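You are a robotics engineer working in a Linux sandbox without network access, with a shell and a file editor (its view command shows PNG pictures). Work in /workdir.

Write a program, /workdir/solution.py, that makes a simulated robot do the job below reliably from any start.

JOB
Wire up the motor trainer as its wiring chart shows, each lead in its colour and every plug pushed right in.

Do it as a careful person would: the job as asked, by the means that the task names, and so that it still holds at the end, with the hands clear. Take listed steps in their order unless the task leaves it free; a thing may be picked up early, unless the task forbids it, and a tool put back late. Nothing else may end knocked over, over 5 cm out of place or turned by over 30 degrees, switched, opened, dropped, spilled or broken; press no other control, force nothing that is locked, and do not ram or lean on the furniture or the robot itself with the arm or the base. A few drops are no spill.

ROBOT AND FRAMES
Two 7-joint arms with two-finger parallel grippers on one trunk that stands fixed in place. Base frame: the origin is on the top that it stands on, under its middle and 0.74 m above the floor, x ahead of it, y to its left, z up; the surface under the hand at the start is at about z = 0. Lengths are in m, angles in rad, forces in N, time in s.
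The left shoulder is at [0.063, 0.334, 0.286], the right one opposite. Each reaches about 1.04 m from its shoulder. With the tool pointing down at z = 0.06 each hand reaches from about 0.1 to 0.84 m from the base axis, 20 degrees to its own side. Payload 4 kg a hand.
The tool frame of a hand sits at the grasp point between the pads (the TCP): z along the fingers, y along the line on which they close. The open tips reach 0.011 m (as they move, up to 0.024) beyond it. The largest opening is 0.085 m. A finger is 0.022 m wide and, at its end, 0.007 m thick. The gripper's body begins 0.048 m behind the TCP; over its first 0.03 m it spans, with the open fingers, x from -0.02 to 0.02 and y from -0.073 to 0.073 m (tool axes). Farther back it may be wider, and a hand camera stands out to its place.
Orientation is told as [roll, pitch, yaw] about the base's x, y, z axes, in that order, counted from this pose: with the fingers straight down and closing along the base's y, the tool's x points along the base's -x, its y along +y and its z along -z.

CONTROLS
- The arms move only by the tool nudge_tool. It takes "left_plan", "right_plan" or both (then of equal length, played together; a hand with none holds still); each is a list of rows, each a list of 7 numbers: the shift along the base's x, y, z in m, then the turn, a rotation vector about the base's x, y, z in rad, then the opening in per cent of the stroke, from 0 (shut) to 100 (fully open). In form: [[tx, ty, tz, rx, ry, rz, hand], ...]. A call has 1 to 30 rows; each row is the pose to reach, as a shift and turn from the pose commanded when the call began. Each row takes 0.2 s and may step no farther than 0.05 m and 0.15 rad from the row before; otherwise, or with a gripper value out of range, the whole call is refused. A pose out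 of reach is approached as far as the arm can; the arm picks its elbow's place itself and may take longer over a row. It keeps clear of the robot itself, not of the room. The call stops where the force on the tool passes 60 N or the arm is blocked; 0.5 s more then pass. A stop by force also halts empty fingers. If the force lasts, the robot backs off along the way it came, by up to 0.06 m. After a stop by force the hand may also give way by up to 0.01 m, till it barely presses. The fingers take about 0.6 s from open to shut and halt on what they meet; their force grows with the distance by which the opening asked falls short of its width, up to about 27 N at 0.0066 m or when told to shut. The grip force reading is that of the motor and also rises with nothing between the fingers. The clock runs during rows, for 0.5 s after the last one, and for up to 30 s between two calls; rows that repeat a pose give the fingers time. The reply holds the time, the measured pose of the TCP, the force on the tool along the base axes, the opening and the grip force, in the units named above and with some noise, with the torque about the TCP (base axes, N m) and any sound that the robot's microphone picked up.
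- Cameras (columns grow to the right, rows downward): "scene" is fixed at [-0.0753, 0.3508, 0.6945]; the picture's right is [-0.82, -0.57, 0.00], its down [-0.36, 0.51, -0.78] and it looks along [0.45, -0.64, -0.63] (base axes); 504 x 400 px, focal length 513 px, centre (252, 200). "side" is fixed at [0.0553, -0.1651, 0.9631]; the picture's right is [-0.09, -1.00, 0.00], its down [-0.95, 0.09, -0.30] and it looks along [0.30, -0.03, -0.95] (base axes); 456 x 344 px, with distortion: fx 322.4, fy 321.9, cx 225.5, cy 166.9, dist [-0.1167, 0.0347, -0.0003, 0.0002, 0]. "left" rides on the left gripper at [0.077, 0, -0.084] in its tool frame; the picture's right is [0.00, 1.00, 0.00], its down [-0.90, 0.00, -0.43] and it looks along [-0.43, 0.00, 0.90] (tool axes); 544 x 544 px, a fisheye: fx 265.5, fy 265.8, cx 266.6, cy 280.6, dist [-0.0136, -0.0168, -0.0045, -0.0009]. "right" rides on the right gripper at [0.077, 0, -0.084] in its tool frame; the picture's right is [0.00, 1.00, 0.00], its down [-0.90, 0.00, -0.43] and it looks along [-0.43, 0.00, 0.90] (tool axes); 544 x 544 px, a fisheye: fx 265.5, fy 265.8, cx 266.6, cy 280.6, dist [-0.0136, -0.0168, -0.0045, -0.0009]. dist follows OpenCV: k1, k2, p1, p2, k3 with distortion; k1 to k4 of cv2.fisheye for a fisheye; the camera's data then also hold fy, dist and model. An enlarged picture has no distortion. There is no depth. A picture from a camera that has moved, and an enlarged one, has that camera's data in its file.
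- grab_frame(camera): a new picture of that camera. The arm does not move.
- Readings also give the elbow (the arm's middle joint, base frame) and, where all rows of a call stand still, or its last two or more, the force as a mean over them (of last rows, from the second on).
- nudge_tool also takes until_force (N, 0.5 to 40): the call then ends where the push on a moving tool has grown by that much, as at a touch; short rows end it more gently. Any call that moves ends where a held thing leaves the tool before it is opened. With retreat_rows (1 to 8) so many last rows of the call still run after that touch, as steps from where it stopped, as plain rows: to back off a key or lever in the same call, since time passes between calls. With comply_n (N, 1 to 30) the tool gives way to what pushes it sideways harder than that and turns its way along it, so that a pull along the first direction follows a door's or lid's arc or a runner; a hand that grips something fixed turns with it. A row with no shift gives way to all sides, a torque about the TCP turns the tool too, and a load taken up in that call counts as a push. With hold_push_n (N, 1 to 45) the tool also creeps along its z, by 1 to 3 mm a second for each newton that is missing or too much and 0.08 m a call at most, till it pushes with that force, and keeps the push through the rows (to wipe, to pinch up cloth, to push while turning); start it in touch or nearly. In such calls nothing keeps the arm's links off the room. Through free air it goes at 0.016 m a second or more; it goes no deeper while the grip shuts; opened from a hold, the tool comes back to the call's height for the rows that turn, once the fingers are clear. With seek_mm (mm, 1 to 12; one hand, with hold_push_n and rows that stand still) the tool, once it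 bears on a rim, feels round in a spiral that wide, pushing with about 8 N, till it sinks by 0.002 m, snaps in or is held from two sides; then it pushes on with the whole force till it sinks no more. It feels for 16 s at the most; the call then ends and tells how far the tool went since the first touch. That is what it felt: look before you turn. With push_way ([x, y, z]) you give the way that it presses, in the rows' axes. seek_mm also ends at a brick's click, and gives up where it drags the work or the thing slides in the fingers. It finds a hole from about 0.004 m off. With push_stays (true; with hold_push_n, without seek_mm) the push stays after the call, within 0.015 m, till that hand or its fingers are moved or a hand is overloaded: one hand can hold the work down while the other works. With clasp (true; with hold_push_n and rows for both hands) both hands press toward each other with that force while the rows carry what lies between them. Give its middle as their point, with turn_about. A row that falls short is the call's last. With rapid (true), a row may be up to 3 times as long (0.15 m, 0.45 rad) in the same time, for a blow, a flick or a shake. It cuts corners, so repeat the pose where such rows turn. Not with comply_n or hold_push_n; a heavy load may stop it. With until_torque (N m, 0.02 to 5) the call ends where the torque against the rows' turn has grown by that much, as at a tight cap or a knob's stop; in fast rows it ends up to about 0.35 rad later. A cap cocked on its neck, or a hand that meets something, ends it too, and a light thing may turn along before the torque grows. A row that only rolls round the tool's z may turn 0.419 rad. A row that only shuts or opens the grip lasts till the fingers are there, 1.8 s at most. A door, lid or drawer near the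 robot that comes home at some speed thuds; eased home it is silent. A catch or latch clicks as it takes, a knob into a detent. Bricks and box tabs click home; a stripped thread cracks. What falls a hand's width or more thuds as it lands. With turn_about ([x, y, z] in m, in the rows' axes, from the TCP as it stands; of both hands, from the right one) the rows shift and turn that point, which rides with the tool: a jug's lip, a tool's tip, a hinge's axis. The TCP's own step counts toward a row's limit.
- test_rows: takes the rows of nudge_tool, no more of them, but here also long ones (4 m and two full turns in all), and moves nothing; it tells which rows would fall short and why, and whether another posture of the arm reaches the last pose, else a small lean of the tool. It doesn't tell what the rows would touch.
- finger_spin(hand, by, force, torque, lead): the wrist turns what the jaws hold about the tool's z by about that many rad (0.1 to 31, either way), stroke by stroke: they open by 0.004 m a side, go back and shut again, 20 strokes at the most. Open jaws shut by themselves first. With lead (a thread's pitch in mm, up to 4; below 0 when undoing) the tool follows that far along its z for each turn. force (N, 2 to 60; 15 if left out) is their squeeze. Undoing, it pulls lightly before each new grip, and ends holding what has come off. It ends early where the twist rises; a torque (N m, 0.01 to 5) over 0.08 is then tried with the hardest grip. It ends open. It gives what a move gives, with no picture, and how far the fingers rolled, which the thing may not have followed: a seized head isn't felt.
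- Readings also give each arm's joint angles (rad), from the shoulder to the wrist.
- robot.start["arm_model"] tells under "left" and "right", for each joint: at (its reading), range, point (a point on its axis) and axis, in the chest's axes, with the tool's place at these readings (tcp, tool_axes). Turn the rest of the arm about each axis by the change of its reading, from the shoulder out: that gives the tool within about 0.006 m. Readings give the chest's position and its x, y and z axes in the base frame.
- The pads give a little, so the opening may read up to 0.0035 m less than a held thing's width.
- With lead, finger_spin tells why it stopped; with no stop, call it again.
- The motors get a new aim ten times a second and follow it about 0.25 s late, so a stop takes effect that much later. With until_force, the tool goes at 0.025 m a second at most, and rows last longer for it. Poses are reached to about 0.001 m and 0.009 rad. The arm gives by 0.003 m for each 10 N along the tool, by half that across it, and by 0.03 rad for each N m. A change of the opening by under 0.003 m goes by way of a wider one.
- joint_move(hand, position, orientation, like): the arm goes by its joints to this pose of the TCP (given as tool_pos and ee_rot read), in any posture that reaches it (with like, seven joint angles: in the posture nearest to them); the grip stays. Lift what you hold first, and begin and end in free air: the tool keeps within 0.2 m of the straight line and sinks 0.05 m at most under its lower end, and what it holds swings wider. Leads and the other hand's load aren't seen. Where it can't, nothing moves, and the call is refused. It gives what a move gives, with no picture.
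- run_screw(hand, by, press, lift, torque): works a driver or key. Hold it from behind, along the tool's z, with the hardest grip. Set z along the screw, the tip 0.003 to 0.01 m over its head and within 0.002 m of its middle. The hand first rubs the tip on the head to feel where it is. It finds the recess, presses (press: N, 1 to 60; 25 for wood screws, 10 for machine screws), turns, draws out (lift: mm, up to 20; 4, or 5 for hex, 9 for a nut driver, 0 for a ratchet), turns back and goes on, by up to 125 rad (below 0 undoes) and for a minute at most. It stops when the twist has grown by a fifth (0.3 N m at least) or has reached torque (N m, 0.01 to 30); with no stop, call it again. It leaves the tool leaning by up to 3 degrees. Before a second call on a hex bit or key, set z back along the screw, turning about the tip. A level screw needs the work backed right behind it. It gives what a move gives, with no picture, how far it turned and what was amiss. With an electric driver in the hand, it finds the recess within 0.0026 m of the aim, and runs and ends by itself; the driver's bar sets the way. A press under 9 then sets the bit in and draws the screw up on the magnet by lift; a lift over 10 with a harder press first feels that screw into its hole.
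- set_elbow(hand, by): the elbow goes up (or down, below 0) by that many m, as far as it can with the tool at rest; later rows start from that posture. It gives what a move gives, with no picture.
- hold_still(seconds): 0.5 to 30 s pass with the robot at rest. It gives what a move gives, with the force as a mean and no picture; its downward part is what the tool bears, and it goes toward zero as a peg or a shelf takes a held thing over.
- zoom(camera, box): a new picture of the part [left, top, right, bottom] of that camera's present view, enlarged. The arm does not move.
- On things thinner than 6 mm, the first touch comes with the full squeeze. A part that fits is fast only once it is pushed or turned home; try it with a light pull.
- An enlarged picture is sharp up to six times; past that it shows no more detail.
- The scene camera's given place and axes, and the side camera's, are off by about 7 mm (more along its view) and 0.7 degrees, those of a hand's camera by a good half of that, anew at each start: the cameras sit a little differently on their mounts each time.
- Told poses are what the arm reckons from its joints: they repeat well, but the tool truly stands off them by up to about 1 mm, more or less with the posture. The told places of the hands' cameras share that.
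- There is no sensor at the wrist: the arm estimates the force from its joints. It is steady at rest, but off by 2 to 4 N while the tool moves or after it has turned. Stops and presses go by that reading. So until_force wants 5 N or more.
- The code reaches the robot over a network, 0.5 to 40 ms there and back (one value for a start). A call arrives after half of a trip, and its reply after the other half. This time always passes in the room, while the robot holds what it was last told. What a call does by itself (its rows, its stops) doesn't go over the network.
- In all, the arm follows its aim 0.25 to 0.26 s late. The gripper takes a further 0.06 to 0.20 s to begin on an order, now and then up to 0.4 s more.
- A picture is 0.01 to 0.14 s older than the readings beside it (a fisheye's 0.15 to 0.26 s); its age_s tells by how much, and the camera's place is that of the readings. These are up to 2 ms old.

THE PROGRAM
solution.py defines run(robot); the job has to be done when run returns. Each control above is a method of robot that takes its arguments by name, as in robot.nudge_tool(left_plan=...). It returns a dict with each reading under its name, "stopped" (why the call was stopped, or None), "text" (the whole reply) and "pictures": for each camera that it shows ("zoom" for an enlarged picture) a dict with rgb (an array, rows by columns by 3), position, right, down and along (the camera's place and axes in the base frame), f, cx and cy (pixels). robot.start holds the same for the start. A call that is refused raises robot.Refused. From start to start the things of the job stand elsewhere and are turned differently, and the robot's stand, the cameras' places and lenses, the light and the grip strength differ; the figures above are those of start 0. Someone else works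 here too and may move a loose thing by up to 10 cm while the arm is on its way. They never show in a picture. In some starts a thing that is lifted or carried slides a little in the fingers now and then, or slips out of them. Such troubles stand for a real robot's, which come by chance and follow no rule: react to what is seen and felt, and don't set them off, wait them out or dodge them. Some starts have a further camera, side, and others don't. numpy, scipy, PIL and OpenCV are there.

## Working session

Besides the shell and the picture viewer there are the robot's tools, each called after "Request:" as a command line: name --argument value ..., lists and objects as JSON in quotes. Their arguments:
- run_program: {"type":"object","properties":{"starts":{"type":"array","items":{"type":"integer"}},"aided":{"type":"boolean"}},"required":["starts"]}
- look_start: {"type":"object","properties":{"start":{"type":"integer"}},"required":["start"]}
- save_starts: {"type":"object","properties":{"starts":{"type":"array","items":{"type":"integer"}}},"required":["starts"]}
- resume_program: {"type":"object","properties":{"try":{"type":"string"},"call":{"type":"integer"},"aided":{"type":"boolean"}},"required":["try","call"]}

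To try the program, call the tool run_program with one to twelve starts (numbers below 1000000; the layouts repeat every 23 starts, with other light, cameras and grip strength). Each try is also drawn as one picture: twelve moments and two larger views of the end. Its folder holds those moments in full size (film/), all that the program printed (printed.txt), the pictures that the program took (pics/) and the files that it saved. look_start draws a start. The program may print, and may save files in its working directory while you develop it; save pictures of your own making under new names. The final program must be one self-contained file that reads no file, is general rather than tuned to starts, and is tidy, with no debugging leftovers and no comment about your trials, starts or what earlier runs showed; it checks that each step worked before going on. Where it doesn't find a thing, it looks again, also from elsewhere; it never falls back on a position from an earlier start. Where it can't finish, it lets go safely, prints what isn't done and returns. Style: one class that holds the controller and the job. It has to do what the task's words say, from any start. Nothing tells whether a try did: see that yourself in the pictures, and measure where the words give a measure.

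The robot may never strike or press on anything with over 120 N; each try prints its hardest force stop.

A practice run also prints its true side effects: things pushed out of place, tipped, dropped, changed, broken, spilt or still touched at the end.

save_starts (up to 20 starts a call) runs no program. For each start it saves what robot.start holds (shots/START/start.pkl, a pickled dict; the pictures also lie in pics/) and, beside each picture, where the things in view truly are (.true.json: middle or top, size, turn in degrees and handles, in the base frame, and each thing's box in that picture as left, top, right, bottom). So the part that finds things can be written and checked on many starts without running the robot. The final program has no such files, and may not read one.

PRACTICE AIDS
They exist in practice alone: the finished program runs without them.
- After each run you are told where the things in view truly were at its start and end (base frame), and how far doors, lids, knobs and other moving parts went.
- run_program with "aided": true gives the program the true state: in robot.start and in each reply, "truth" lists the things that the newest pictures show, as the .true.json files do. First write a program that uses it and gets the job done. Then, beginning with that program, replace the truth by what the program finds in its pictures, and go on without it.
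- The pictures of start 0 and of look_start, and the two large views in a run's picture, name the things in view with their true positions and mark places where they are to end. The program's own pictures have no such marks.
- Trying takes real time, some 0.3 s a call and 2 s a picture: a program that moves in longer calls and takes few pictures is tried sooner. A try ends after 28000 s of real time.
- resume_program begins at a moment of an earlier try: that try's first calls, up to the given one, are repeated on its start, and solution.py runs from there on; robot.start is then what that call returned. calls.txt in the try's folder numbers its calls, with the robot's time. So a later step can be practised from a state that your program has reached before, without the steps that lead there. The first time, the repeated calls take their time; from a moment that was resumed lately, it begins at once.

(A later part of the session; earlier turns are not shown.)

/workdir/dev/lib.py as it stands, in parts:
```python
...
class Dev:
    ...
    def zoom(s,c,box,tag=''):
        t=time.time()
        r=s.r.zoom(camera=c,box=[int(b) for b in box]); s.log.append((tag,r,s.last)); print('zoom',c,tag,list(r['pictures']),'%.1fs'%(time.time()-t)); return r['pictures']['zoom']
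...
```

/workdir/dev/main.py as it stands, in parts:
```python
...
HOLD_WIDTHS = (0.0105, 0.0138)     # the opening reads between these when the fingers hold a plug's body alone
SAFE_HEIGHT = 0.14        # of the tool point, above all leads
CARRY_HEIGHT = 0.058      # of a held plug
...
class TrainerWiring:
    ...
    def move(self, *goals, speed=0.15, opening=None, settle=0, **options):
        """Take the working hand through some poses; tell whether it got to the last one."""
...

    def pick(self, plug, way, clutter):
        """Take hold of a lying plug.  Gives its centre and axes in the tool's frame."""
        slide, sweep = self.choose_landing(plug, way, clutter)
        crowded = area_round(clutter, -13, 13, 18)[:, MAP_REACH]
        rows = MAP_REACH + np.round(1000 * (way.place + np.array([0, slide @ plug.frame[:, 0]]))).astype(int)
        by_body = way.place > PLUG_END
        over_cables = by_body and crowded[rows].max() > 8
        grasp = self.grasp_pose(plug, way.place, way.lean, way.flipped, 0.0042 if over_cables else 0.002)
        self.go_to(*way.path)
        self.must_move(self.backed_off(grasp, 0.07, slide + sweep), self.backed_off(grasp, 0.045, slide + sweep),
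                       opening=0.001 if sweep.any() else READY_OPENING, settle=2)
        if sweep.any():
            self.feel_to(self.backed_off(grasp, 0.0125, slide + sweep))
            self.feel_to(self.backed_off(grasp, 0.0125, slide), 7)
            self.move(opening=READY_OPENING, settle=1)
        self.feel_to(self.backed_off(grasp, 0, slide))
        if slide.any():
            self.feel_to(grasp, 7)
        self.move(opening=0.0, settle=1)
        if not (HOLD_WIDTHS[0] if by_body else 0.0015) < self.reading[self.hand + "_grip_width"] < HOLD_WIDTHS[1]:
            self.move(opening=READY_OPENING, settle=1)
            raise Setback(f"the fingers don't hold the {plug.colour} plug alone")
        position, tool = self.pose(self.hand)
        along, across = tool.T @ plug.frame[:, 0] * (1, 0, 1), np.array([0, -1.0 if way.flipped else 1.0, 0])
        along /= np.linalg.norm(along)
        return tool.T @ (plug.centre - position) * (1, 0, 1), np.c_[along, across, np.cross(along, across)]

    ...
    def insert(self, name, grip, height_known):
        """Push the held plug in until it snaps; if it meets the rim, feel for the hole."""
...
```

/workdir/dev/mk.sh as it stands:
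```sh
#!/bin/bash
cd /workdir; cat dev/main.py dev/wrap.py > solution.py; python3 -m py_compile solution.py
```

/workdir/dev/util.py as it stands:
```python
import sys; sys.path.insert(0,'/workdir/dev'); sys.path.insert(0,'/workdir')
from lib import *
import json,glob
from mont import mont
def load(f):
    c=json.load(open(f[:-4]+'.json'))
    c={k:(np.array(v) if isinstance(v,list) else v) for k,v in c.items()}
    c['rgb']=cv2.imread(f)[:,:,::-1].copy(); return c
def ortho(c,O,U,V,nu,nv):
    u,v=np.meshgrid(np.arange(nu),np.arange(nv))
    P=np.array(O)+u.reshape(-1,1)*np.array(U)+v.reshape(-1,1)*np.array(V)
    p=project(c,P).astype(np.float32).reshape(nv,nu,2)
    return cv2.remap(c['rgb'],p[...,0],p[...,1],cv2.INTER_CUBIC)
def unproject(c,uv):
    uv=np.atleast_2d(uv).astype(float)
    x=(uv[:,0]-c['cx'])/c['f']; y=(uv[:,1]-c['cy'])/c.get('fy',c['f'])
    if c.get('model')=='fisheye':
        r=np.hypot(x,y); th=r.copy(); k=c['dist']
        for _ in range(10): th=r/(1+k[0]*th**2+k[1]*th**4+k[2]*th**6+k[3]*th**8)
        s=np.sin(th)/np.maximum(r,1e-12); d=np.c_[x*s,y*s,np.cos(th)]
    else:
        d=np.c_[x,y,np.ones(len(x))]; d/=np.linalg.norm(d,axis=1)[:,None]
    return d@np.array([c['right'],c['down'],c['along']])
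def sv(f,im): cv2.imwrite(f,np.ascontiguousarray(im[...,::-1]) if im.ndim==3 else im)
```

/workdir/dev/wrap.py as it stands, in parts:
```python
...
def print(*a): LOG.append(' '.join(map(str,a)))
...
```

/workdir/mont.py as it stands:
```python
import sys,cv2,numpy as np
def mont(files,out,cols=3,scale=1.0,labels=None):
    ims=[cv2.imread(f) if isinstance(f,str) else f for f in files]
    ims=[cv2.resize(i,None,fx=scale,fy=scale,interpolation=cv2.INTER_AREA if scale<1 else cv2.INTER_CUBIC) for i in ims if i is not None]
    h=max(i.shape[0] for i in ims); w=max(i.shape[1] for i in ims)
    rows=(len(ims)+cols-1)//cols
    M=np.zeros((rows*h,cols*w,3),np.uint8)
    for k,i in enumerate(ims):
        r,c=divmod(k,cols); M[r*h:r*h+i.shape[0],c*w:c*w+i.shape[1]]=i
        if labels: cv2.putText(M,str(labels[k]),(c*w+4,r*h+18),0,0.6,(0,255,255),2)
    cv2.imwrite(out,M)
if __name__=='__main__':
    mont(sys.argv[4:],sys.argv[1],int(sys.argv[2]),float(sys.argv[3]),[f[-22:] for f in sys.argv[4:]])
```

View /workdir/v/a.png

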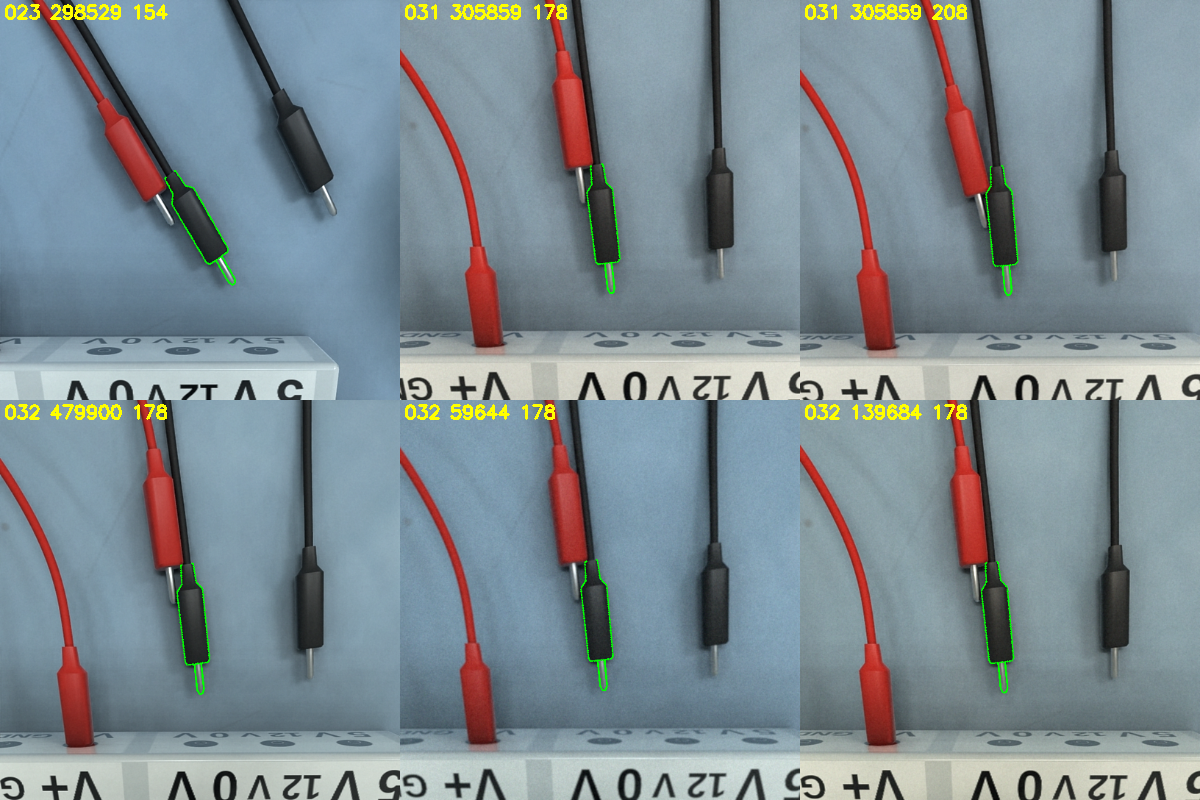

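```bash
cd /workdir; cp dev/main.py dev/main_032.py; sed 's/0.0042 if over_cables else 0.002)/0.008)/' dev/main.py > /tmp/m.py; diff /tmp/m.py dev/main.py; cat /tmp/m.py dev/wrap.py > solution.py; python3 - <<'E'
import glob,pickle,collections
# grip strengths of earlier starts
o=[]
for run in sorted(glob.glob('/workdir/runs/02[5-7]_*')+glob.glob('/workdir/runs/032_*')):
    try: rec,log=pickle.load(open(run+'/rec.pkl','rb'))
    except Exception: continue
    f=max(max(r.get('left_gripper_force',0),r.get('right_gripper_force',0)) for _,_,_,r in log); s=int(run.split('start')[1]); o.append((f,s,s%23))
o.sort(); print(o[:4],o[-3:])
E
```

```text
1117c1117
<         grasp = self.grasp_pose(plug, way.place, way.lean, way.flipped, 0.008)
---
>         grasp = self.grasp_pose(plug, way.place, way.lean, way.flipped, 0.0042 if over_cables else 0.002)
[(21.4, 141100, 18), (21.5, 75482, 19), (21.5, 463797, 2), (22.4, 514239, 5)] [(42.5, 479900, 5), (43.2, 863946, 20), (44.5, 269820, 7)]
```

Request:
run_program --starts '[141100,75482,463797,269820]' --aided true

```text
start 141100: the program ran to its end; ended at 538 s after 357 calls; force stops 0; side effects: none; picture: runs/033_start141100/film.png
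truly, at the start (base frame, m): black lead middle [0.242, 0.06, 0.003]; black plug middle [0.33, 0.109, 0.006], turned -76.0 degrees; black plug middle [0.342, 0.057, 0.006], turned -76.0 degrees; red lead middle [0.222, -0.081, 0.003]; red plug middle [0.308, -0.025, 0.006], turned -69.0 degrees; red plug middle [0.32, -0.075, 0.006], turned -71.0 degrees; blue lead middle [0.215, -0.16, 0.003]; blue plug middle [0.306, -0.124, 0.006], turned -83.0 degrees; blue plug middle [0.316, -0.171, 0.006], turned -86.0 degrees; yellow lead middle [0.209, -0.288, 0.003]; yellow plug middle [0.294, -0.235, 0.006], turned -74.0 degrees; yellow plug middle [0.31, -0.287, 0.006], turned -74.0 degrees; wiring chart middle [0.597, -0.095, 0.133], turned -90.0 degrees; blue upper arm middle [0.298, 0.317, 0.131], turned to 43.0 degrees (shut 30.0, open 120.0); training arm turntable middle [0.325, 0.284, 0.079], turned to 40.0 degrees (shut -60.0, open 60.0); green forearm middle [0.267, 0.354, 0.163], turned to -96.0 degrees (shut -105.0, open 20.0)
truly, at the end (base frame, m): black lead middle [0.288, -0.02, 0.021]; black plug middle [0.382, 0.025, 0.036], turned -90.0 degrees; black plug middle [0.382, -0.065, 0.036], turned -90.0 degrees; red lead middle [0.288, 0.015, 0.019]; red plug middle [0.382, 0.06, 0.036], turned -90.0 degrees; red plug middle [0.382, -0.03, 0.036], turned -90.0 degrees; blue lead middle [0.287, -0.166, 0.019]; blue plug middle [0.382, -0.14, 0.036], turned -90.0 degrees; blue plug middle [0.382, -0.195, 0.036], turned -90.0 degrees; yellow lead middle [0.29, -0.167, 0.022]; yellow plug middle [0.382, -0.105, 0.036], turned -90.0 degrees; yellow plug middle [0.382, -0.23, 0.036], turned -89.0 degrees
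truly, parts that move: blue upper arm turns from 30 (shut) to 120 (open) degrees: 43 at the start, 43 to 43 on the way, 43 at the end; training arm turntable turns from -60 (shut) to 60 (open) degrees: 40 at the start, 40 to 40 on the way, 40 at the end; green forearm turns from -105 (shut) to 20 (open) degrees: -96 at the start, -96 to -96 on the way, -96 at the end; orange claw turns from -80 (shut) to 80 (open) degrees: 45 at the start, 45 to 45 on the way, 45 at the end
setback: the fingers don't hold the blue plug alone
setback: the fingers don't hold the blue plug alone
setback: the fingers don't hold the blue plug alone
the yellow plug in M2 gets another push
all eight plugs are in | seeks 0 pops 0 refused 0 leant 0

start 75482: the program ran to its end; ended at 475 s after 301 calls; force stops 0; side effects: none; picture: runs/033_start75482/film.png
truly, at the start (base frame, m): black lead middle [0.233, 0.043, 0.003]; black plug middle [0.334, 0.048, 0.006], turned -103.0 degrees; black plug middle [0.322, -0.005, 0.006], turned -103.0 degrees; red lead middle [0.238, -0.042, 0.003]; red plug middle [0.337, -0.058, 0.006], turned -115.0 degrees; red plug middle [0.314, -0.107, 0.006], turned -115.0 degrees; blue lead middle [0.245, -0.17, 0.003]; blue plug middle [0.345, -0.169, 0.006], turned -105.0 degrees; blue plug middle [0.331, -0.221, 0.006], turned -105.0 degrees; yellow lead middle [0.235, -0.243, 0.003]; yellow plug middle [0.332, -0.268, 0.006], turned -120.0 degrees; yellow plug middle [0.305, -0.315, 0.006], turned -120.0 degrees; wiring chart middle [0.647, -0.142, 0.133], turned -89.0 degrees; training arm turntable middle [0.375, 0.234, 0.079], turned to 40.0 degrees (shut -60.0, open 60.0); blue upper arm middle [0.348, 0.267,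 0.131], turned to 43.0 degrees (shut 30.0, open 120.0); green forearm middle [0.317, 0.304, 0.163], turned to -96.0 degrees (shut -105.0, open 20.0)
truly, at the end (base frame, m): black lead middle [0.339, -0.061, 0.02]; black plug middle [0.432, -0.025, 0.036], turned -90.0 degrees; black plug middle [0.432, -0.115, 0.036], turned -90.0 degrees; red lead middle [0.34, -0.047, 0.019]; red plug middle [0.432, 0.01, 0.036], turned -90.0 degrees; red plug middle [0.432, -0.08, 0.036], turned -90.0 degrees; blue lead middle [0.337, -0.217, 0.02]; blue plug middle [0.432, -0.19, 0.036], turned -90.0 degrees; blue plug middle [0.432, -0.245, 0.036], turned -90.0 degrees; yellow lead middle [0.34, -0.217, 0.023]; yellow plug middle [0.432, -0.155, 0.036], turned -90.0 degrees; yellow plug middle [0.432, -0.28, 0.036], turned -90.0 degrees
truly, parts that move: training arm turntable turns from -60 (shut) to 60 (open) degrees: 40 at the start, 40 to 40 on the way, 40 at the end; blue upper arm turns from 30 (shut) to 120 (open) degrees: 43 at the start, 43 to 43 on the way, 43 at the end; green forearm turns from -105 (shut) to 20 (open) degrees: -96 at the start, -96 to -96 on the way, -96 at the end
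the black plug in 0V gets another push
all eight plugs are in | seeks 0 pops 0 refused 0 leant 0

start 463797: the program ran to its end; ended at 482 s after 304 calls; force stops 0; side effects: none; picture: runs/033_start463797/film.png
truly, at the start (base frame, m): black lead middle [0.138, 0.041, 0.003]; black plug middle [0.231, 0.08, 0.006], turned -83.0 degrees; black plug middle [0.237, 0.026, 0.006], turned -83.0 degrees; red lead middle [0.134, -0.112, 0.003]; red plug middle [0.222, -0.067, 0.006], turned -74.0 degrees; red plug middle [0.232, -0.1, 0.006], turned -71.0 degrees; blue lead middle [0.151, -0.182, 0.003]; blue plug middle [0.249, -0.167, 0.006], turned -94.0 degrees; blue plug middle [0.245, -0.217, 0.006], turned -98.0 degrees; yellow lead middle [0.195, -0.313, 0.003]; yellow plug middle [0.295, -0.315, 0.006], turned -107.0 degrees; yellow plug middle [0.28, -0.367, 0.006], turned -107.0 degrees; wiring chart middle [0.54, -0.02, 0.133], turned -89.0 degrees
truly, at the end (base frame, m): black lead middle [0.238, -0.07, 0.021]; black plug middle [0.332, -0.025, 0.036], turned -90.0 degrees; black plug middle [0.332, -0.115, 0.036], turned -90.0 degrees; red lead middle [0.238, -0.035, 0.019]; red plug middle [0.332, 0.01, 0.036], turned -90.0 degrees; red plug middle [0.332, -0.08, 0.036], turned -90.0 degrees; blue lead middle [0.237, -0.218, 0.019]; blue plug middle [0.332, -0.19, 0.036], turned -90.0 degrees; blue plug middle [0.332, -0.245, 0.036], turned -90.0 degrees; yellow lead middle [0.24, -0.218, 0.023]; yellow plug middle [0.332, -0.155, 0.036], turned -90.0 degrees; yellow plug middle [0.332, -0.28, 0.036], turned -89.0 degrees
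truly, parts that move: training arm turntable turns from -60 (shut) to 60 (open) degrees: 40 at the start, 40 to 40 on the way, 40 at the end; blue upper arm turns from 30 (shut) to 120 (open) degrees: 43 at the start, 43 to 43 on the way, 43 at the end; green forearm turns from -105 (shut) to 20 (open) degrees: -96 at the start, -96 to -96 on the way, -96 at the end; orange claw turns from -80 (shut) to 80 (open) degrees: 45 at the start, 45 to 45 on the way, 45 at the end
setback: the plug was held back on its way
the red plug in 12V gets another push
the black plug in 0V gets another push
all eight plugs are in | seeks 0 pops 0 refused 0 leant 0

start 269820: the program ran to its end; ended at 388 s after 250 calls; force stops 0; side effects: none; picture: runs/033_start269820/film.png
truly, at the start (base frame, m): black lead middle [0.273, 0.004, 0.003]; black plug middle [0.37, 0.031, 0.006], turned -90.0 degrees; black plug middle [0.37, -0.023, 0.006], turned -90.0 degrees; red lead middle [0.245, -0.09, 0.003]; red plug middle [0.341, -0.058, 0.006], turned -87.0 degrees; red plug middle [0.344, -0.112, 0.006], turned -87.0 degrees; blue lead middle [0.274, -0.251, 0.003]; blue plug middle [0.341, -0.174, 0.006], turned -57.0 degrees; blue plug middle [0.37, -0.22, 0.006], turned -56.0 degrees; yellow lead middle [0.223, -0.256, 0.005]; yellow plug middle [0.321, -0.282, 0.006], turned -120.0 degrees; yellow plug middle [0.294, -0.326, 0.006], turned -119.0 degrees; blue upper arm middle [0.348, 0.267, 0.131], turned to 43.0 degrees (shut 30.0, open 120.0); training arm turntable middle [0.375, 0.234, 0.079], turned to 40.0 degrees (shut -60.0, open 60.0); wiring chart middle [0.647, -0.145, 0.133], turned -90.0 degrees; green forearm middle [0.317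, 0.304, 0.163], turned to -96.0 degrees (shut -105.0, open 20.0)
truly, at the end (base frame, m): black lead middle [0.338, -0.071, 0.021]; black plug middle [0.432, -0.025, 0.036], turned -89.0 degrees; black plug middle [0.432, -0.115, 0.036], turned -90.0 degrees; red lead middle [0.338, -0.036, 0.019]; red plug middle [0.432, 0.01, 0.036], turned -89.0 degrees; red plug middle [0.432, -0.08, 0.036], turned -90.0 degrees; blue lead middle [0.337, -0.217, 0.02]; blue plug middle [0.432, -0.19, 0.036], turned -90.0 degrees; blue plug middle [0.432, -0.245, 0.036], turned -90.0 degrees; yellow lead middle [0.34, -0.218, 0.023]; yellow plug middle [0.432, -0.155, 0.036], turned -90.0 degrees; yellow plug middle [0.432, -0.28, 0.036], turned -90.0 degrees
truly, parts that move: blue upper arm turns from 30 (shut) to 120 (open) degrees: 43 at the start, 43 to 43 on the way, 43 at the end; training arm turntable turns from -60 (shut) to 60 (open) degrees: 40 at the start, 40 to 40 on the way, 40 at the end; green forearm turns from -105 (shut) to 20 (open) degrees: -96 at the start, -96 to -96 on the way, -96 at the end; orange claw turns from -80 (shut) to 80 (open) degrees: 45 at the start, 45 to 45 on the way, 45 at the end
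all eight plugs are in | seeks 0 pops 0 refused 0 leant 0
```

```bash
cd /workdir; for s in 141100 75482 463797; do echo "== $s"; python3 - <<E
import re
L=open('/workdir/runs/033_start$s/log.txt').read().split('\n')
for i,l in enumerate(L):
    if l.startswith('setback'):
        w=[x for x in L[:i] if x.startswith('  WAY')][-1]
        print(w[:70]); 
        for x in L[i-3:i]: print('   ',re.sub(r'\[[-0-9., ]+\] F','F',x)[:130])
        print(l[:70])
print([re.search(r'turn (.*)',l).group(1) for l in L if 'lineup' in l][:9])
print([l.split()[1] for l in L if l.startswith('  depth')])
E
done
```

```text
== 141100
  WAY 0.19 ('left', -0.004, 0.0, False, None) landing [0.0, 0.0]
       #56 nudge l t=116.7 [0.3098, -0.1702, 0.0316] F [0.4, 0.2, -1.0] w 0.0204 {'until_force': 6}  
       #57 nudge l t=117.8 [0.3096, -0.1706, 0.0327] F [-0.1, 1.3, -0.2] w 0.0099   
       #58 nudge l t=119.1 [0.3095, -0.1704, 0.0323] F [0.5, 0.4, -1.6] w 0.0201   
setback: the fingers don't hold the blue plug alone
  WAY 0.18 ('left', -0.004, 0.0, False, None) landing [0.0, 0.0]
       #109 nudge l t=182.2 [0.3396, -0.1871, 0.0318] F [-0.2, 0.1, 0.9] w 0.0197 {'until_force': 6}  
       #110 nudge l t=187.9 [0.3401, -0.188, 0.0365] F [0.6, 0.1, 7.2] w 0.0   
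       #111 nudge l t=189.6 [0.34, -0.1878, 0.0367] F [-0.7, -1.0, 0.5] w 0.0201   
setback: the fingers don't hold the blue plug alone
  WAY 0.73 ('left', -0.01, 0.0, False, None) landing [0.0, 0.0]
       #138 nudge l t=220.5 [0.3366, -0.1884, 0.0313] F [-0.2, -0.9, 0.9] w 0.0201 {'until_force': 6}  
       #139 nudge l t=226.2 [0.3373, -0.1889, 0.0356] F [-1.7, 0.4, 5.5] w 0.0   
       #140 nudge l t=228.0 [0.3371, -0.1887, 0.0353] F [-1.5, -1.6, 1.0] w 0.0201   
setback: the fingers don't hold the blue plug alone
['[0.0, 0.4, -0.4]', '[0.0, -0.4, 0.0]', '[-0.0, -0.3, -0.1]', '[0.0, 1.1, -0.4]', '[-0.0, -0.6, -0.2]', '[-0.0, -0.7, -0.3]', '[-0.0, -0.1, -0.3]', '[0.0, 1.3, -0.3]']
['14.4', '14.2', '21.0', '14.6', '14.2', '14.8', '15.5', '14.3']
== 75482
['[-0.0, -0.1, 0.3]', '[0.0, -0.5, 0.1]', '[-0.0, 0.0, 0.4]', '[0.0, -1.0, 0.7]', '[-0.0, 0.3, 0.4]', '[0.0, -0.8, 0.2]', '[0.0, -0.1, 0.3]', '[0.0, -0.4, 0.1]']
['14.2', '13.9', '14.6', '14.0', '14.6', '14.4', '13.4', '14.8']
== 463797
  WAY 0.05 ('left', -0.004, 0.0, False, None) landing [0.0, 0.0]
      exit [0.0, 0.0]
       #127 nudge l t=222.7 [0.2782, -0.0188, 0.0553] F [1.6, -0.1, -0.4] w 0.0 {'until_force': 18}  ['stopped in row 4 (left hand): t
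       #128 nudge l t=224.3 [0.2794, -0.0207, 0.0358] F [2.0, -2.3, 7.5] w 0.0 {'until_force': 18}  
setback: the plug was held back on its way
['[-0.0, -0.1, -0.0]', '[-0.0, -0.2, -0.1]', '[-0.0, 0.0, -0.0]', '[-0.0, 0.1, -0.1]', '[0.0, 0.1, -0.1]', '[-0.0, -0.3, -0.3]', '[-0.0, 0.3, 0.2]', '[-0.0, -0.2, -0.1]']
['14.4', '14.7', '14.7', '15.1', '27.9', '15.9', '13.4', '13.1']
```

```bash
cd /workdir; cat > dev/t32.py <<'E'
"""what lies between finger and plug, against how the closing went"""
from show import *
import re
rows=[]
for run in sorted(sum((glob.glob('runs/'+g) for g in sys.argv[1:]),[])):
    try: rec,log=pickle.load(open(run+'/rec.pkl','rb'))
    except Exception: continue
    L=open(run+'/log.txt').read().split('\n'); ways={}; n=0
    for i,l in enumerate(L):
        m=re.match(r'   #(\d+)',l)
        if m: n=int(m.group(1))
        if l.startswith('  WAY'):
            j=next((k for k in range(i+1,len(L)) if L[k].startswith(('setback','the '))),len(L)-1)
            ways[n]=(eval(re.search(r'\(.*\)',l).group(0)),eval(l.split('landing')[1]),L[j])
    for r in rec:
        if r['kind']!='clutter' or r['n'] not in ways: continue
        (hand,place,lean,flipped,aside),land,res=ways[r['n']]; c=r['clutter']; row=M.MAP_REACH+round(place*1000)
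        if place<-0.025: continue
        box=c[row-11:row+12,M.MAP_REACH-9:M.MAP_REACH+10]
        soft,rigid=int((box==1).sum()),int((box>1).sum())
        if soft+rigid>4 or 'alone' in res:
            tag='ok' if 'snapped' in res or 'aside' in res else res[9:].replace('the ','')[:18]
            rows.append((rigid,soft,f"{run[5:8]}/{int(run.split('start')[1])%23}#{r['n']} r{rigid} s{soft} L{land[0]:.0f},{land[1]:.0f} {tag}"))
print(' | '.join(r[2] for r in sorted(rows,reverse=True)))
E
python3 dev/t32.py '02[3-7]_*' '03[12]_*' | cut -c1-5000
```

```text
027/5#224 r123 s74 L12,-22 ok | 023/5#224 r110 s92 L12,-22 ok | 031/5#276 r63 s5 L20,-0 ok | 026/5#224 r52 s63 L-0,16 black plug isn't s | 026/5#240 r51 s43 L-0,16 ok | 027/9#125 r49 s73 L-0,16 black plug isn't s | 027/9#130 r46 s51 L0,10 ok | 031/5#203 r35 s0 L14,-0 fingers don't hold | 027/5#222 r30 s49 L-0,16 ok | 027/5#173 r30 s0 L14,0 ok | 027/9#267 r28 s140 L-0,-22 ok | 031/5#325 r19 s67 L0,16 ok | 027/9#165 r17 s52 L-0,-22 ok | 032/5#203 r13 s0 L6,-0 ok | 032/5#173 r13 s0 L6,0 fingers don't hold | 032/5#173 r12 s0 L6,0 fingers don't hold | 025/10#98 r12 s0 L24,0 ok | 025/0#125 r12 s0 L8,0 ok | 024/10#98 r12 s0 L22,-0 ok | 024/0#125 r12 s0 L6,0 ok | 023/0#125 r10 s0 L6,0 ok | 026/0#125 r9 s0 L6,0 ok | 023/12#149 r8 s0 L8,0 fingers don't hold | 025/12#149 r7 s0 L8,-0 ok | 032/5#203 r6 s0 L4,-0 ok | 027/5#173 r6 s0 L4,-0 ok | 025/5#173 r6 s0 L4,-0 ok | 031/5#173 r5 s0 L4,0 fingers don't hold | 032/5#252 r3 s76 L-0,16 ok | 032/5#252 r1 s85 L-0,16 ok | 025/19#101 r0 s107 L44,-0 ok | 023/12#232 r0 s107 L-0,28 fingers met someth | 025/5#224 r0 s100 L-0,16 ok | 027/9#235 r0 s96 L0,-16 ok | 032/5#222 r0 s82 L-0,16 ok | 032/9#173 r0 s73 L30,-0 ok | 032/5#324 r0 s61 L26,-0 fingers don't hold | 032/5#294 r0 s58 L20,0 fingers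 don't hold | 032/5#356 r0 s55 L16,0 ok | 032/9#173 r0 s46 L26,0 ok | 032/5#173 r0 s46 L-0,-5 plug was held back | 027/9#162 r0 s34 L18,0 ok | 023/12#266 r0 s32 L-0,5 ok | 032/9#173 r0 s31 L24,-0 ok | 032/5#381 r0 s17 L-10,-0 ok | 025/10#123 r0 s17 L0,-5 ok | 025/1#150 r0 s15 L0,-5 ok | 023/12#205 r0 s15 L-0,-5 ok | 027/20#125 r0 s9 L10,-5 ok | 024/10#123 r0 s9 L-0,-5 ok | 027/20#149 r0 s5 L-0,-5 ok
```

```bash
cd /workdir; cat > solution.py <<'E'
def run(robot):
    def show(r): print(r['t'], r['left_tool_pos'], r['left_ee_rot'], r['left_wrist_force'], r['left_grip_width'], r['stopped'], [l for l in r['text'].split('\n') if l.startswith('heard')])
    show(robot.start)
    robot.zoom(camera='left', box=[200,220,340,360])
    show(robot.nudge_tool(left_plan=[[0,0,0,0,0,0,23.5]]*2))
    show(robot.nudge_tool(left_plan=[[0,0,0.028*k,0,0,0,23.5] for k in range(1,5)]))
    robot.zoom(camera='left', box=[170,120,370,320])
E
```

```text
(no output)
```

Request:
resume_program --try "032_start512445" --call 180

```text
start 512445: the program ran to its end; ended at 313 s after 4 calls; force stops 0; side effects: none; picture: runs/034_start512445/film.png
truly, at the start (base frame, m): black lead middle [0.25, 0.038, 0.003]; black plug middle [0.343, 0.076, 0.006], turned -83.0 degrees; black plug middle [0.349, 0.022, 0.006], turned -83.0 degrees; red lead middle [0.171, -0.056, 0.003]; red plug middle [0.265, -0.02, 0.006], turned -85.0 degrees; red plug middle [0.27, -0.074, 0.006], turned -85.0 degrees; blue lead middle [0.231, -0.177, 0.003]; blue plug middle [0.327, -0.148, 0.006], turned -88.0 degrees; blue plug middle [0.328, -0.202, 0.006], turned -88.0 degrees; yellow lead middle [0.167, -0.238, 0.003]; yellow plug middle [0.268, -0.239, 0.006], turned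 -106.0 degrees; yellow plug middle [0.253, -0.291, 0.006], turned -106.0 degrees; wiring chart middle [0.598, -0.056, 0.133], turned -89.0 degrees; blue upper arm middle [0.298, 0.317, 0.131], turned to 43.0 degrees (shut 30.0, open 120.0); training arm turntable middle [0.325, 0.284, 0.079], turned to 40.0 degrees (shut -60.0, open 60.0)
truly, at the end (base frame, m): black lead middle [0.25, 0.038, 0.003]; black plug middle [0.343, 0.076, 0.006], turned -83.0 degrees; black plug middle [0.349, 0.03, 0.006], turned -74.0 degrees; red lead middle [0.268, -0.044, 0.012]; red plug middle [0.321, 0.013, 0.006], turned -76.0 degrees; red plug middle [0.382, -0.03, 0.036], turned -90.0 degrees; blue lead middle [0.287, -0.167, 0.019]; blue plug middle [0.382, -0.14, 0.036], turned -90.0 degrees; blue plug middle [0.382, -0.195, 0.036], turned -90.0 degrees; yellow lead middle [0.29, -0.167, 0.022]; yellow plug middle [0.382, -0.105, 0.036], turned -90.0 degrees; yellow plug middle [0.382, -0.23, 0.036], turned -90.0 degrees; training arm turntable middle [0.325, 0.284, 0.079], turned to 40.0 degrees (shut -60.0, open 60.0); wiring chart middle [0.598, -0.056, 0.133], turned -89.0 degrees; blue upper arm middle [0.298, 0.317, 0.131], turned to 43.0 degrees (shut 30.0, open 120.0); green forearm middle [0.267, 0.354, 0.163], turned to -96.0 degrees (shut -105.0, open 20.0)
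truly, parts that move: blue upper arm turns from 30 (shut) to 120 (open) degrees: 43 at the start, 43 to 43 on the way, 43 at the end; training arm turntable turns from -60 (shut) to 60 (open) degrees: 40 at the start, 40 to 40 on the way, 40 at the end; green forearm turns from -105 (shut) to 20 (open) degrees: -96 at the start, -96 to -96 on the way, -96 at the end
310.6 [0.3044, 0.0107, 0.0281] [-0.002, 0.004, 0.12] [1.1, 2.6, 0.0] 0.0124 None []
311.8 [0.3043, 0.0108, 0.0281] [-0.002, 0.004, 0.12] [1.2, 2.5, -0.7] 0.0205 None []
313.1 [0.304, 0.0105, 0.1407] [-0.003, 0.002, 0.12] [2.4, 3.5, -1.0] 0.0205 None []
```

```bash
cd /workdir; ls runs/034_start512445/pics | tail -6; python3 - <<'E'
import sys,glob,cv2; sys.path.insert(0,'/workdir/dev')
from util import *
F=sorted(glob.glob('/workdir/runs/034_start512445/pics/*zoom*.png'))[-2:]
mont([cv2.resize(cv2.imread(f),(500,500)) for f in F],'v/a.png',2,1,['shut','after opening'])
E
```

```text
211_zoom.json
211_zoom.png
214_zoom.json
214_zoom.png
```

View /workdir/v/a.png

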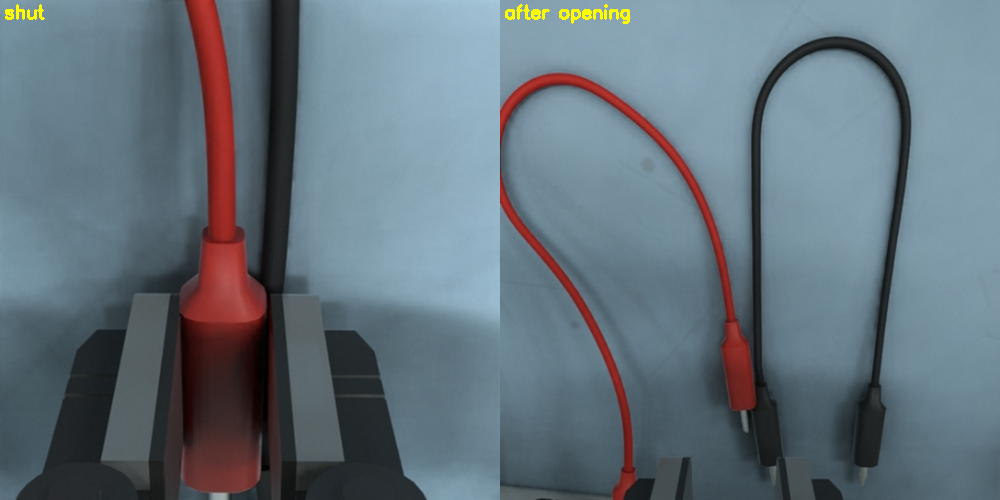

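```bash
cd /workdir; python3 - <<'E'
s=open('dev/main.py').read()
old='''    def pick(self, plug, way, clutter):
'''
new='''    def shut_on_plug(self, least_width=HOLD_WIDTHS[0]):
        """Shut the fingers; tell whether they hold one plug alone.  They creep on a cable squashed beside it."""
        began = self.reading["t"]
        self.move(opening=0.0, settle=1)
        return (least_width < self.reading[self.hand + "_grip_width"] < HOLD_WIDTHS[1]
                and self.reading["t"] - began < SHUTTING_TIME)

    def pick(self, plug, way, clutter):
'''
assert old in s; s=s.replace(old,new)
old='''        self.move(opening=0.0, settle=1)
        if not (HOLD_WIDTHS[0] if by_body else 0.0015) < self.reading[self.hand + "_grip_width"] < HOLD_WIDTHS[1]:
'''
new='''        if not self.shut_on_plug(HOLD_WIDTHS[0] if by_body else 0.0015):
'''
assert old in s; s=s.replace(old,new)
old='''        self.move(opening=0.0, settle=1)
        if not HOLD_WIDTHS[0] < self.reading[self.hand + "_grip_width"] < HOLD_WIDTHS[1]:
'''
new='''        if not self.shut_on_plug():
'''
assert old in s; s=s.replace(old,new)
old='''SAFE_HEIGHT = 0.14 '''
new='''SHUTTING_TIME = 3.5       # within which they come to rest on it
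SAFE_HEIGHT = 0.14 '''
assert old in s; s=s.replace(old,new)
open('dev/main.py','w').write(s)
E
bash dev/mk.sh; python3 - <<'E'
import glob,random
used={int(r.split('start')[1]) for r in glob.glob('/workdir/runs/*start*')}
random.seed(35)
o=[]
for l in (5,)*5:
    while True:
        n=random.randrange(1000,43000)*23+l
        if n not in used: break
    o.append(n)
print(o)
E
```

```text
[850062, 528499, 221541, 536181, 255190]
```

Request:
run_program --starts '[512445,850062,528499,221541,536181,255190]'

```text
start 512445: the program ran to its end; ended at 545 s after 362 calls; force stops 0; side effects: none; picture: runs/035_start512445/film.png
truly, at the start (base frame, m): black lead middle [0.25, 0.038, 0.003]; black plug middle [0.343, 0.076, 0.006], turned -83.0 degrees; black plug middle [0.349, 0.022, 0.006], turned -83.0 degrees; red lead middle [0.171, -0.056, 0.003]; red plug middle [0.265, -0.02, 0.006], turned -85.0 degrees; red plug middle [0.27, -0.074, 0.006], turned -85.0 degrees; blue lead middle [0.231, -0.177, 0.003]; blue plug middle [0.327, -0.148, 0.006], turned -88.0 degrees; blue plug middle [0.328, -0.202, 0.006], turned -88.0 degrees; yellow lead middle [0.167, -0.238, 0.003]; yellow plug middle [0.268, -0.239, 0.006], turned -106.0 degrees; yellow plug middle [0.253, -0.291, 0.006], turned -106.0 degrees; wiring chart middle [0.598, -0.056, 0.133], turned -89.0 degrees; blue upper arm middle [0.298, 0.317, 0.131], turned to 43.0 degrees (shut 30.0, open 120.0); training arm turntable middle [0.325, 0.284, 0.079], turned to 40.0 degrees (shut -60.0, open 60.0)
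truly, at the end (base frame, m): black lead middle [0.289, -0.008, 0.02]; black plug middle [0.382, 0.025, 0.036], turned -90.0 degrees; black plug middle [0.382, -0.065, 0.036], turned -90.0 degrees; red lead middle [0.296, 0.006, 0.015]; red plug middle [0.382, 0.06, 0.036], turned -90.0 degrees; red plug middle [0.382, -0.03, 0.036], turned -90.0 degrees; blue lead middle [0.287, -0.168, 0.019]; blue plug middle [0.382, -0.14, 0.036], turned -90.0 degrees; blue plug middle [0.382, -0.195, 0.036], turned -90.0 degrees; yellow lead middle [0.29, -0.167, 0.022]; yellow plug middle [0.382, -0.105, 0.036], turned -90.0 degrees; yellow plug middle [0.382, -0.23, 0.036], turned -90.0 degrees
truly, parts that move: blue upper arm turns from 30 (shut) to 120 (open) degrees: 43 at the start, 43 to 43 on the way, 43 at the end; training arm turntable turns from -60 (shut) to 60 (open) degrees: 40 at the start, 40 to 40 on the way, 40 at the end; green forearm turns from -105 (shut) to 20 (open) degrees: -96 at the start, -96 to -96 on the way, -96 at the end; orange claw turns from -80 (shut) to 80 (open) degrees: 45 at the start, 45 to 45 on the way, 45 at the end
setback: the black plug had to be set aside first
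setback: the fingers don't hold the black plug alone
the black plug in GND gets another push
setback: the black plug had to be set aside first
all eight plugs are in | seeks 0 pops 0 refused 0 leant 0

start 850062: the program ran to its end; ended at 960 s after 734 calls; force stops 2, the hardest at 108 N; side effects: none; picture: runs/035_start850062/film.png
truly, at the start (base frame, m): black lead middle [0.25, 0.038, 0.003]; black plug middle [0.343, 0.076, 0.006], turned -83.0 degrees; black plug middle [0.349, 0.022, 0.006], turned -83.0 degrees; red lead middle [0.171, -0.056, 0.003]; red plug middle [0.265, -0.02, 0.006], turned -85.0 degrees; red plug middle [0.27, -0.074, 0.006], turned -85.0 degrees; blue lead middle [0.231, -0.177, 0.003]; blue plug middle [0.327, -0.148, 0.006], turned -88.0 degrees; blue plug middle [0.328, -0.202, 0.006], turned -88.0 degrees; yellow lead middle [0.167, -0.238, 0.003]; yellow plug middle [0.268, -0.239, 0.006], turned -106.0 degrees; yellow plug middle [0.253, -0.291, 0.006], turned -106.0 degrees; wiring chart middle [0.598, -0.056, 0.133], turned -89.0 degrees; training arm turntable middle [0.325, 0.284, 0.079], turned to 40.0 degrees (shut -60.0, open 60.0); blue upper arm middle [0.298, 0.317, 0.131], turned to 43.0 degrees (shut 30.0, open 120.0); green forearm middle [0.267, 0.354, 0.163], turned to -96.0 degrees (shut -105.0, open 20.0)
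truly, at the end (base frame, m): black lead middle [0.279, -0.042, 0.016]; black plug middle [0.382, -0.065, 0.036], turned -90.0 degrees; black plug middle [0.264, 0.065, 0.008], turned -3.0 degrees; red lead middle [0.29, 0.007, 0.017]; red plug middle [0.382, 0.06, 0.036], turned -90.0 degrees; red plug middle [0.382, -0.03, 0.036], turned -90.0 degrees; blue lead middle [0.287, -0.167, 0.02]; blue plug middle [0.382, -0.14, 0.036], turned -90.0 degrees; blue plug middle [0.382, -0.195, 0.036], turned -90.0 degrees; yellow lead middle [0.29, -0.167, 0.022]; yellow plug middle [0.382, -0.105, 0.036], turned -90.0 degrees; yellow plug middle [0.382, -0.23, 0.036], turned -90.0 degrees
truly, parts that move: training arm turntable turns from -60 (shut) to 60 (open) degrees: 40 at the start, 40 to 40 on the way, 40 at the end; blue upper arm turns from 30 (shut) to 120 (open) degrees: 43 at the start, 43 to 43 on the way, 43 at the end; green forearm turns from -105 (shut) to 20 (open) degrees: -96 at the start, -96 to -96 on the way, -96 at the end; orange claw turns from -80 (shut) to 80 (open) degrees: 45 at the start, 45 to 45 on the way, 45 at the end
ack: the fingers don't hold the red plug alone
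setback: the fingers met something beside the plug
setback: the fingers met something beside the plug
setback: the fingers met something beside the plug
setback: the fingers met something beside the plug
setback: the fingers don't hold the black plug alone
setback: the fingers don't hold the black plug alone
setback: the fingers met something beside the plug
setback: the fingers don't hold the black plug alone
setback: the fingers met something beside the plug
setback: the fingers met something beside the plug
setback: the black plug isn't where it was seen
setback: the fingers met something beside the plug
setback: the fingers met something beside the plug
setback: the fingers met something beside the plug
setback: the fingers met something beside the plug
setback: the fingers met something beside the plug
not done: black plug right into 0V | seeks 0 pops 0 refused 0 leant 0

start 528499: the program ran to its end; ended at 446 s after 279 calls; force stops 0; side effects: none; picture: runs/035_start528499/film.png
truly, at the start (base frame, m): black lead middle [0.25, 0.038, 0.003]; black plug middle [0.343, 0.076, 0.006], turned -83.0 degrees; black plug middle [0.349, 0.022, 0.006], turned -83.0 degrees; red lead middle [0.171, -0.056, 0.003]; red plug middle [0.265, -0.02, 0.006], turned -85.0 degrees; red plug middle [0.27, -0.074, 0.006], turned -85.0 degrees; blue lead middle [0.231, -0.177, 0.003]; blue plug middle [0.327, -0.148, 0.006], turned -88.0 degrees; blue plug middle [0.328, -0.202, 0.006], turned -88.0 degrees; yellow lead middle [0.167, -0.238, 0.003]; yellow plug middle [0.268, -0.239, 0.006], turned -106.0 degrees; yellow plug middle [0.253, -0.291, 0.006], turned -106.0 degrees; wiring chart middle [0.598, -0.056, 0.133], turned -89.0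 degrees; blue upper arm middle [0.298, 0.317, 0.131], turned to 43.0 degrees (shut 30.0, open 120.0); training arm turntable middle [0.325, 0.284, 0.079], turned to 40.0 degrees (shut -60.0, open 60.0); green forearm middle [0.267, 0.354, 0.163], turned to -96.0 degrees (shut -105.0, open 20.0)
truly, at the end (base frame, m): black lead middle [0.289, -0.01, 0.021]; black plug middle [0.382, 0.025, 0.036], turned -90.0 degrees; black plug middle [0.382, -0.065, 0.036], turned -90.0 degrees; red lead middle [0.29, 0.002, 0.019]; red plug middle [0.382, 0.06, 0.036], turned -89.0 degrees; red plug middle [0.382, -0.03, 0.036], turned -90.0 degrees; blue lead middle [0.287, -0.167, 0.02]; blue plug middle [0.382, -0.14, 0.036], turned -90.0 degrees; blue plug middle [0.382, -0.195, 0.036], turned -90.0 degrees; yellow lead middle [0.29, -0.167, 0.023]; yellow plug middle [0.382, -0.105, 0.036], turned -90.0 degrees; yellow plug middle [0.382, -0.23, 0.036], turned -90.0 degrees
truly, parts that move: blue upper arm turns from 30 (shut) to 120 (open) degrees: 43 at the start, 43 to 43 on the way, 43 at the end; training arm turntable turns from -60 (shut) to 60 (open) degrees: 40 at the start, 40 to 40 on the way, 40 at the end; green forearm turns from -105 (shut) to 20 (open) degrees: -96 at the start, -96 to -96 on the way, -96 at the end
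setback: the black plug had to be set aside first
all eight plugs are in | seeks 0 pops 0 refused 0 leant 0

start 221541: the program ran to its end; ended at 787 s after 579 calls; force stops 0; side effects: none; picture: runs/035_start221541/film.png
truly, at the start (base frame, m): black lead middle [0.25, 0.038, 0.003]; black plug middle [0.343, 0.076, 0.006], turned -83.0 degrees; black plug middle [0.349, 0.022, 0.006], turned -83.0 degrees; red lead middle [0.171, -0.056, 0.003]; red plug middle [0.265, -0.02, 0.006], turned -85.0 degrees; red plug middle [0.27, -0.074, 0.006], turned -85.0 degrees; blue lead middle [0.231, -0.177, 0.003]; blue plug middle [0.327, -0.148, 0.006], turned -88.0 degrees; blue plug middle [0.328, -0.202, 0.006], turned -88.0 degrees; yellow lead middle [0.167, -0.238, 0.003]; yellow plug middle [0.268, -0.239, 0.006], turned -106.0 degrees; yellow plug middle [0.253, -0.291, 0.006], turned -106.0 degrees; wiring chart middle [0.598, -0.056, 0.133], turned -89.0 degrees; blue upper arm middle [0.298, 0.317, 0.131], turned to 43.0 degrees (shut 30.0, open 120.0); training arm turntable middle [0.325, 0.284, 0.079], turned to 40.0 degrees (shut -60.0, open 60.0); green forearm middle [0.267, 0.354, 0.163], turned to -96.0 degrees (shut -105.0, open 20.0)
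truly, at the end (base frame, m): black lead middle [0.299, -0.018, 0.02]; black plug middle [0.382, -0.065, 0.036], turned -90.0 degrees; black plug middle [0.382, 0.025, 0.036], turned -90.0 degrees; red lead middle [0.288, 0.014, 0.021]; red plug middle [0.382, 0.06, 0.036], turned -90.0 degrees; red plug middle [0.382, -0.03, 0.036], turned -90.0 degrees; blue lead middle [0.287, -0.167, 0.02]; blue plug middle [0.382, -0.14, 0.036], turned -90.0 degrees; blue plug middle [0.382, -0.195, 0.036], turned -90.0 degrees; yellow lead middle [0.29, -0.167, 0.022]; yellow plug middle [0.382, -0.105, 0.036], turned -90.0 degrees; yellow plug middle [0.382, -0.23, 0.036], turned -89.0 degrees
truly, parts that move: blue upper arm turns from 30 (shut) to 120 (open) degrees: 43 at the start, 43 to 43 on the way, 43 at the end; training arm turntable turns from -60 (shut) to 60 (open) degrees: 40 at the start, 40 to 40 on the way, 40 at the end; green forearm turns from -105 (shut) to 20 (open) degrees: -96 at the start, -96 to -96 on the way, -96 at the end; orange claw turns from -80 (shut) to 80 (open) degrees: 45 at the start, 45 to 45 on the way, 45 at the end
setback: the plug was held back on its way
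setback: the fingers don't hold the black plug alone
setback: the fingers don't hold the black plug alone
setback: the fingers don't hold the black plug alone
setback: the black plug isn't where it was seen
setback: the fingers don't hold the black plug alone
setback: the fingers don't hold the black plug alone
setback: the fingers don't hold the black plug alone
setback: the fingers met something beside the plug
setback: the fingers don't hold the black plug alone
all eight plugs are in | seeks 0 pops 0 refused 0 leant 0

start 536181: the program ran to its end; ended at 397 s after 252 calls; force stops 0; side effects: none; picture: runs/035_start536181/film.png
truly, at the start (base frame, m): black lead middle [0.25, 0.038, 0.003]; black plug middle [0.343, 0.076, 0.006], turned -83.0 degrees; black plug middle [0.349, 0.022, 0.006], turned -83.0 degrees; red lead middle [0.171, -0.056, 0.003]; red plug middle [0.265, -0.02, 0.006], turned -85.0 degrees; red plug middle [0.27, -0.074, 0.006], turned -85.0 degrees; blue lead middle [0.231, -0.177, 0.003]; blue plug middle [0.327, -0.148, 0.006], turned -88.0 degrees; blue plug middle [0.328, -0.202, 0.006], turned -88.0 degrees; yellow lead middle [0.167, -0.238, 0.003]; yellow plug middle [0.268, -0.239, 0.006], turned -106.0 degrees; yellow plug middle [0.253, -0.291, 0.006], turned -106.0 degrees; wiring chart middle [0.598, -0.056, 0.133], turned -89.0 degrees; training arm turntable middle [0.325, 0.284, 0.079], turned to 40.0 degrees (shut -60.0, open 60.0); blue upper arm middle [0.298, 0.317, 0.131], turned to 43.0 degrees (shut 30.0, open 120.0); green forearm middle [0.267, 0.354, 0.163], turned to -96.0 degrees (shut -105.0, open 20.0)
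truly, at the end (base frame, m): black lead middle [0.289, -0.027, 0.02]; black plug middle [0.382, 0.025, 0.036], turned -89.0 degrees; black plug middle [0.382, -0.065, 0.036], turned -90.0 degrees; red lead middle [0.288, 0.013, 0.019]; red plug middle [0.382, 0.06, 0.036], turned -90.0 degrees; red plug middle [0.382, -0.03, 0.036], turned -90.0 degrees; blue lead middle [0.287, -0.167, 0.019]; blue plug middle [0.382, -0.14, 0.036], turned -90.0 degrees; blue plug middle [0.382, -0.195, 0.036], turned -90.0 degrees; yellow lead middle [0.29, -0.167, 0.023]; yellow plug middle [0.382, -0.105, 0.036], turned -90.0 degrees; yellow plug middle [0.382, -0.23, 0.036], turned -90.0 degrees
truly, parts that move: training arm turntable turns from -60 (shut) to 60 (open) degrees: 40 at the start, 40 to 40 on the way, 40 at the end; blue upper arm turns from 30 (shut) to 120 (open) degrees: 43 at the start, 43 to 43 on the way, 43 at the end; green forearm turns from -105 (shut) to 20 (open) degrees: -96 at the start, -96 to -96 on the way, -96 at the end; orange claw turns from -80 (shut) to 80 (open) degrees: 45 at the start, 45 to 45 on the way, 45 at the end
all eight plugs are in | seeks 0 pops 0 refused 0 leant 0

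start 255190: the program ran to its end; ended at 440 s after 281 calls; force stops 0; side effects: none; picture: runs/035_start255190/film.png
truly, at the start (base frame, m): black lead middle [0.25, 0.038, 0.003]; black plug middle [0.343, 0.076, 0.006], turned -83.0 degrees; black plug middle [0.349, 0.022, 0.006], turned -83.0 degrees; red lead middle [0.171, -0.056, 0.003]; red plug middle [0.265, -0.02, 0.006], turned -85.0 degrees; red plug middle [0.27, -0.074, 0.006], turned -85.0 degrees; blue lead middle [0.231, -0.177, 0.003]; blue plug middle [0.327, -0.148, 0.006], turned -88.0 degrees; blue plug middle [0.328, -0.202, 0.006], turned -88.0 degrees; yellow lead middle [0.167, -0.238, 0.003]; yellow plug middle [0.268, -0.239, 0.006], turned -106.0 degrees; yellow plug middle [0.253, -0.291, 0.006], turned -106.0 degrees; wiring chart middle [0.598, -0.056, 0.133], turned -89.0 degrees; training arm turntable middle [0.325, 0.284, 0.079], turned to 40.0 degrees (shut -60.0, open 60.0); blue upper arm middle [0.298, 0.317, 0.131], turned to 43.0 degrees (shut 30.0, open 120.0); green forearm middle [0.267, 0.354, 0.163], turned to -96.0 degrees (shut -105.0, open 20.0)
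truly, at the end (base frame, m): black lead middle [0.289, -0.009, 0.02]; black plug middle [0.382, 0.025, 0.036], turned -90.0 degrees; black plug middle [0.382, -0.065, 0.036], turned -90.0 degrees; red lead middle [0.299, 0.004, 0.016]; red plug middle [0.382, 0.06, 0.036], turned -90.0 degrees; red plug middle [0.382, -0.03, 0.036], turned -90.0 degrees; blue lead middle [0.287, -0.167, 0.02]; blue plug middle [0.382, -0.14, 0.036], turned -90.0 degrees; blue plug middle [0.382, -0.195, 0.036], turned -90.0 degrees; yellow lead middle [0.29, -0.167, 0.022]; yellow plug middle [0.382, -0.105, 0.036], turned -90.0 degrees; yellow plug middle [0.382, -0.23, 0.036], turned -90.0 degrees
truly, parts that move: training arm turntable turns from -60 (shut) to 60 (open) degrees: 40 at the start, 40 to 40 on the way, 40 at the end; blue upper arm turns from 30 (shut) to 120 (open) degrees: 43 at the start, 43 to 43 on the way, 43 at the end; green forearm turns from -105 (shut) to 20 (open) degrees: -96 at the start, -96 to -96 on the way, -96 at the end; orange claw turns from -80 (shut) to 80 (open) degrees: 45 at the start, 45 to 45 on the way, 45 at the end
setback: the black plug had to be set aside first
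all eight plugs are in | seeks 0 pops 0 refused 0 leant 0
```

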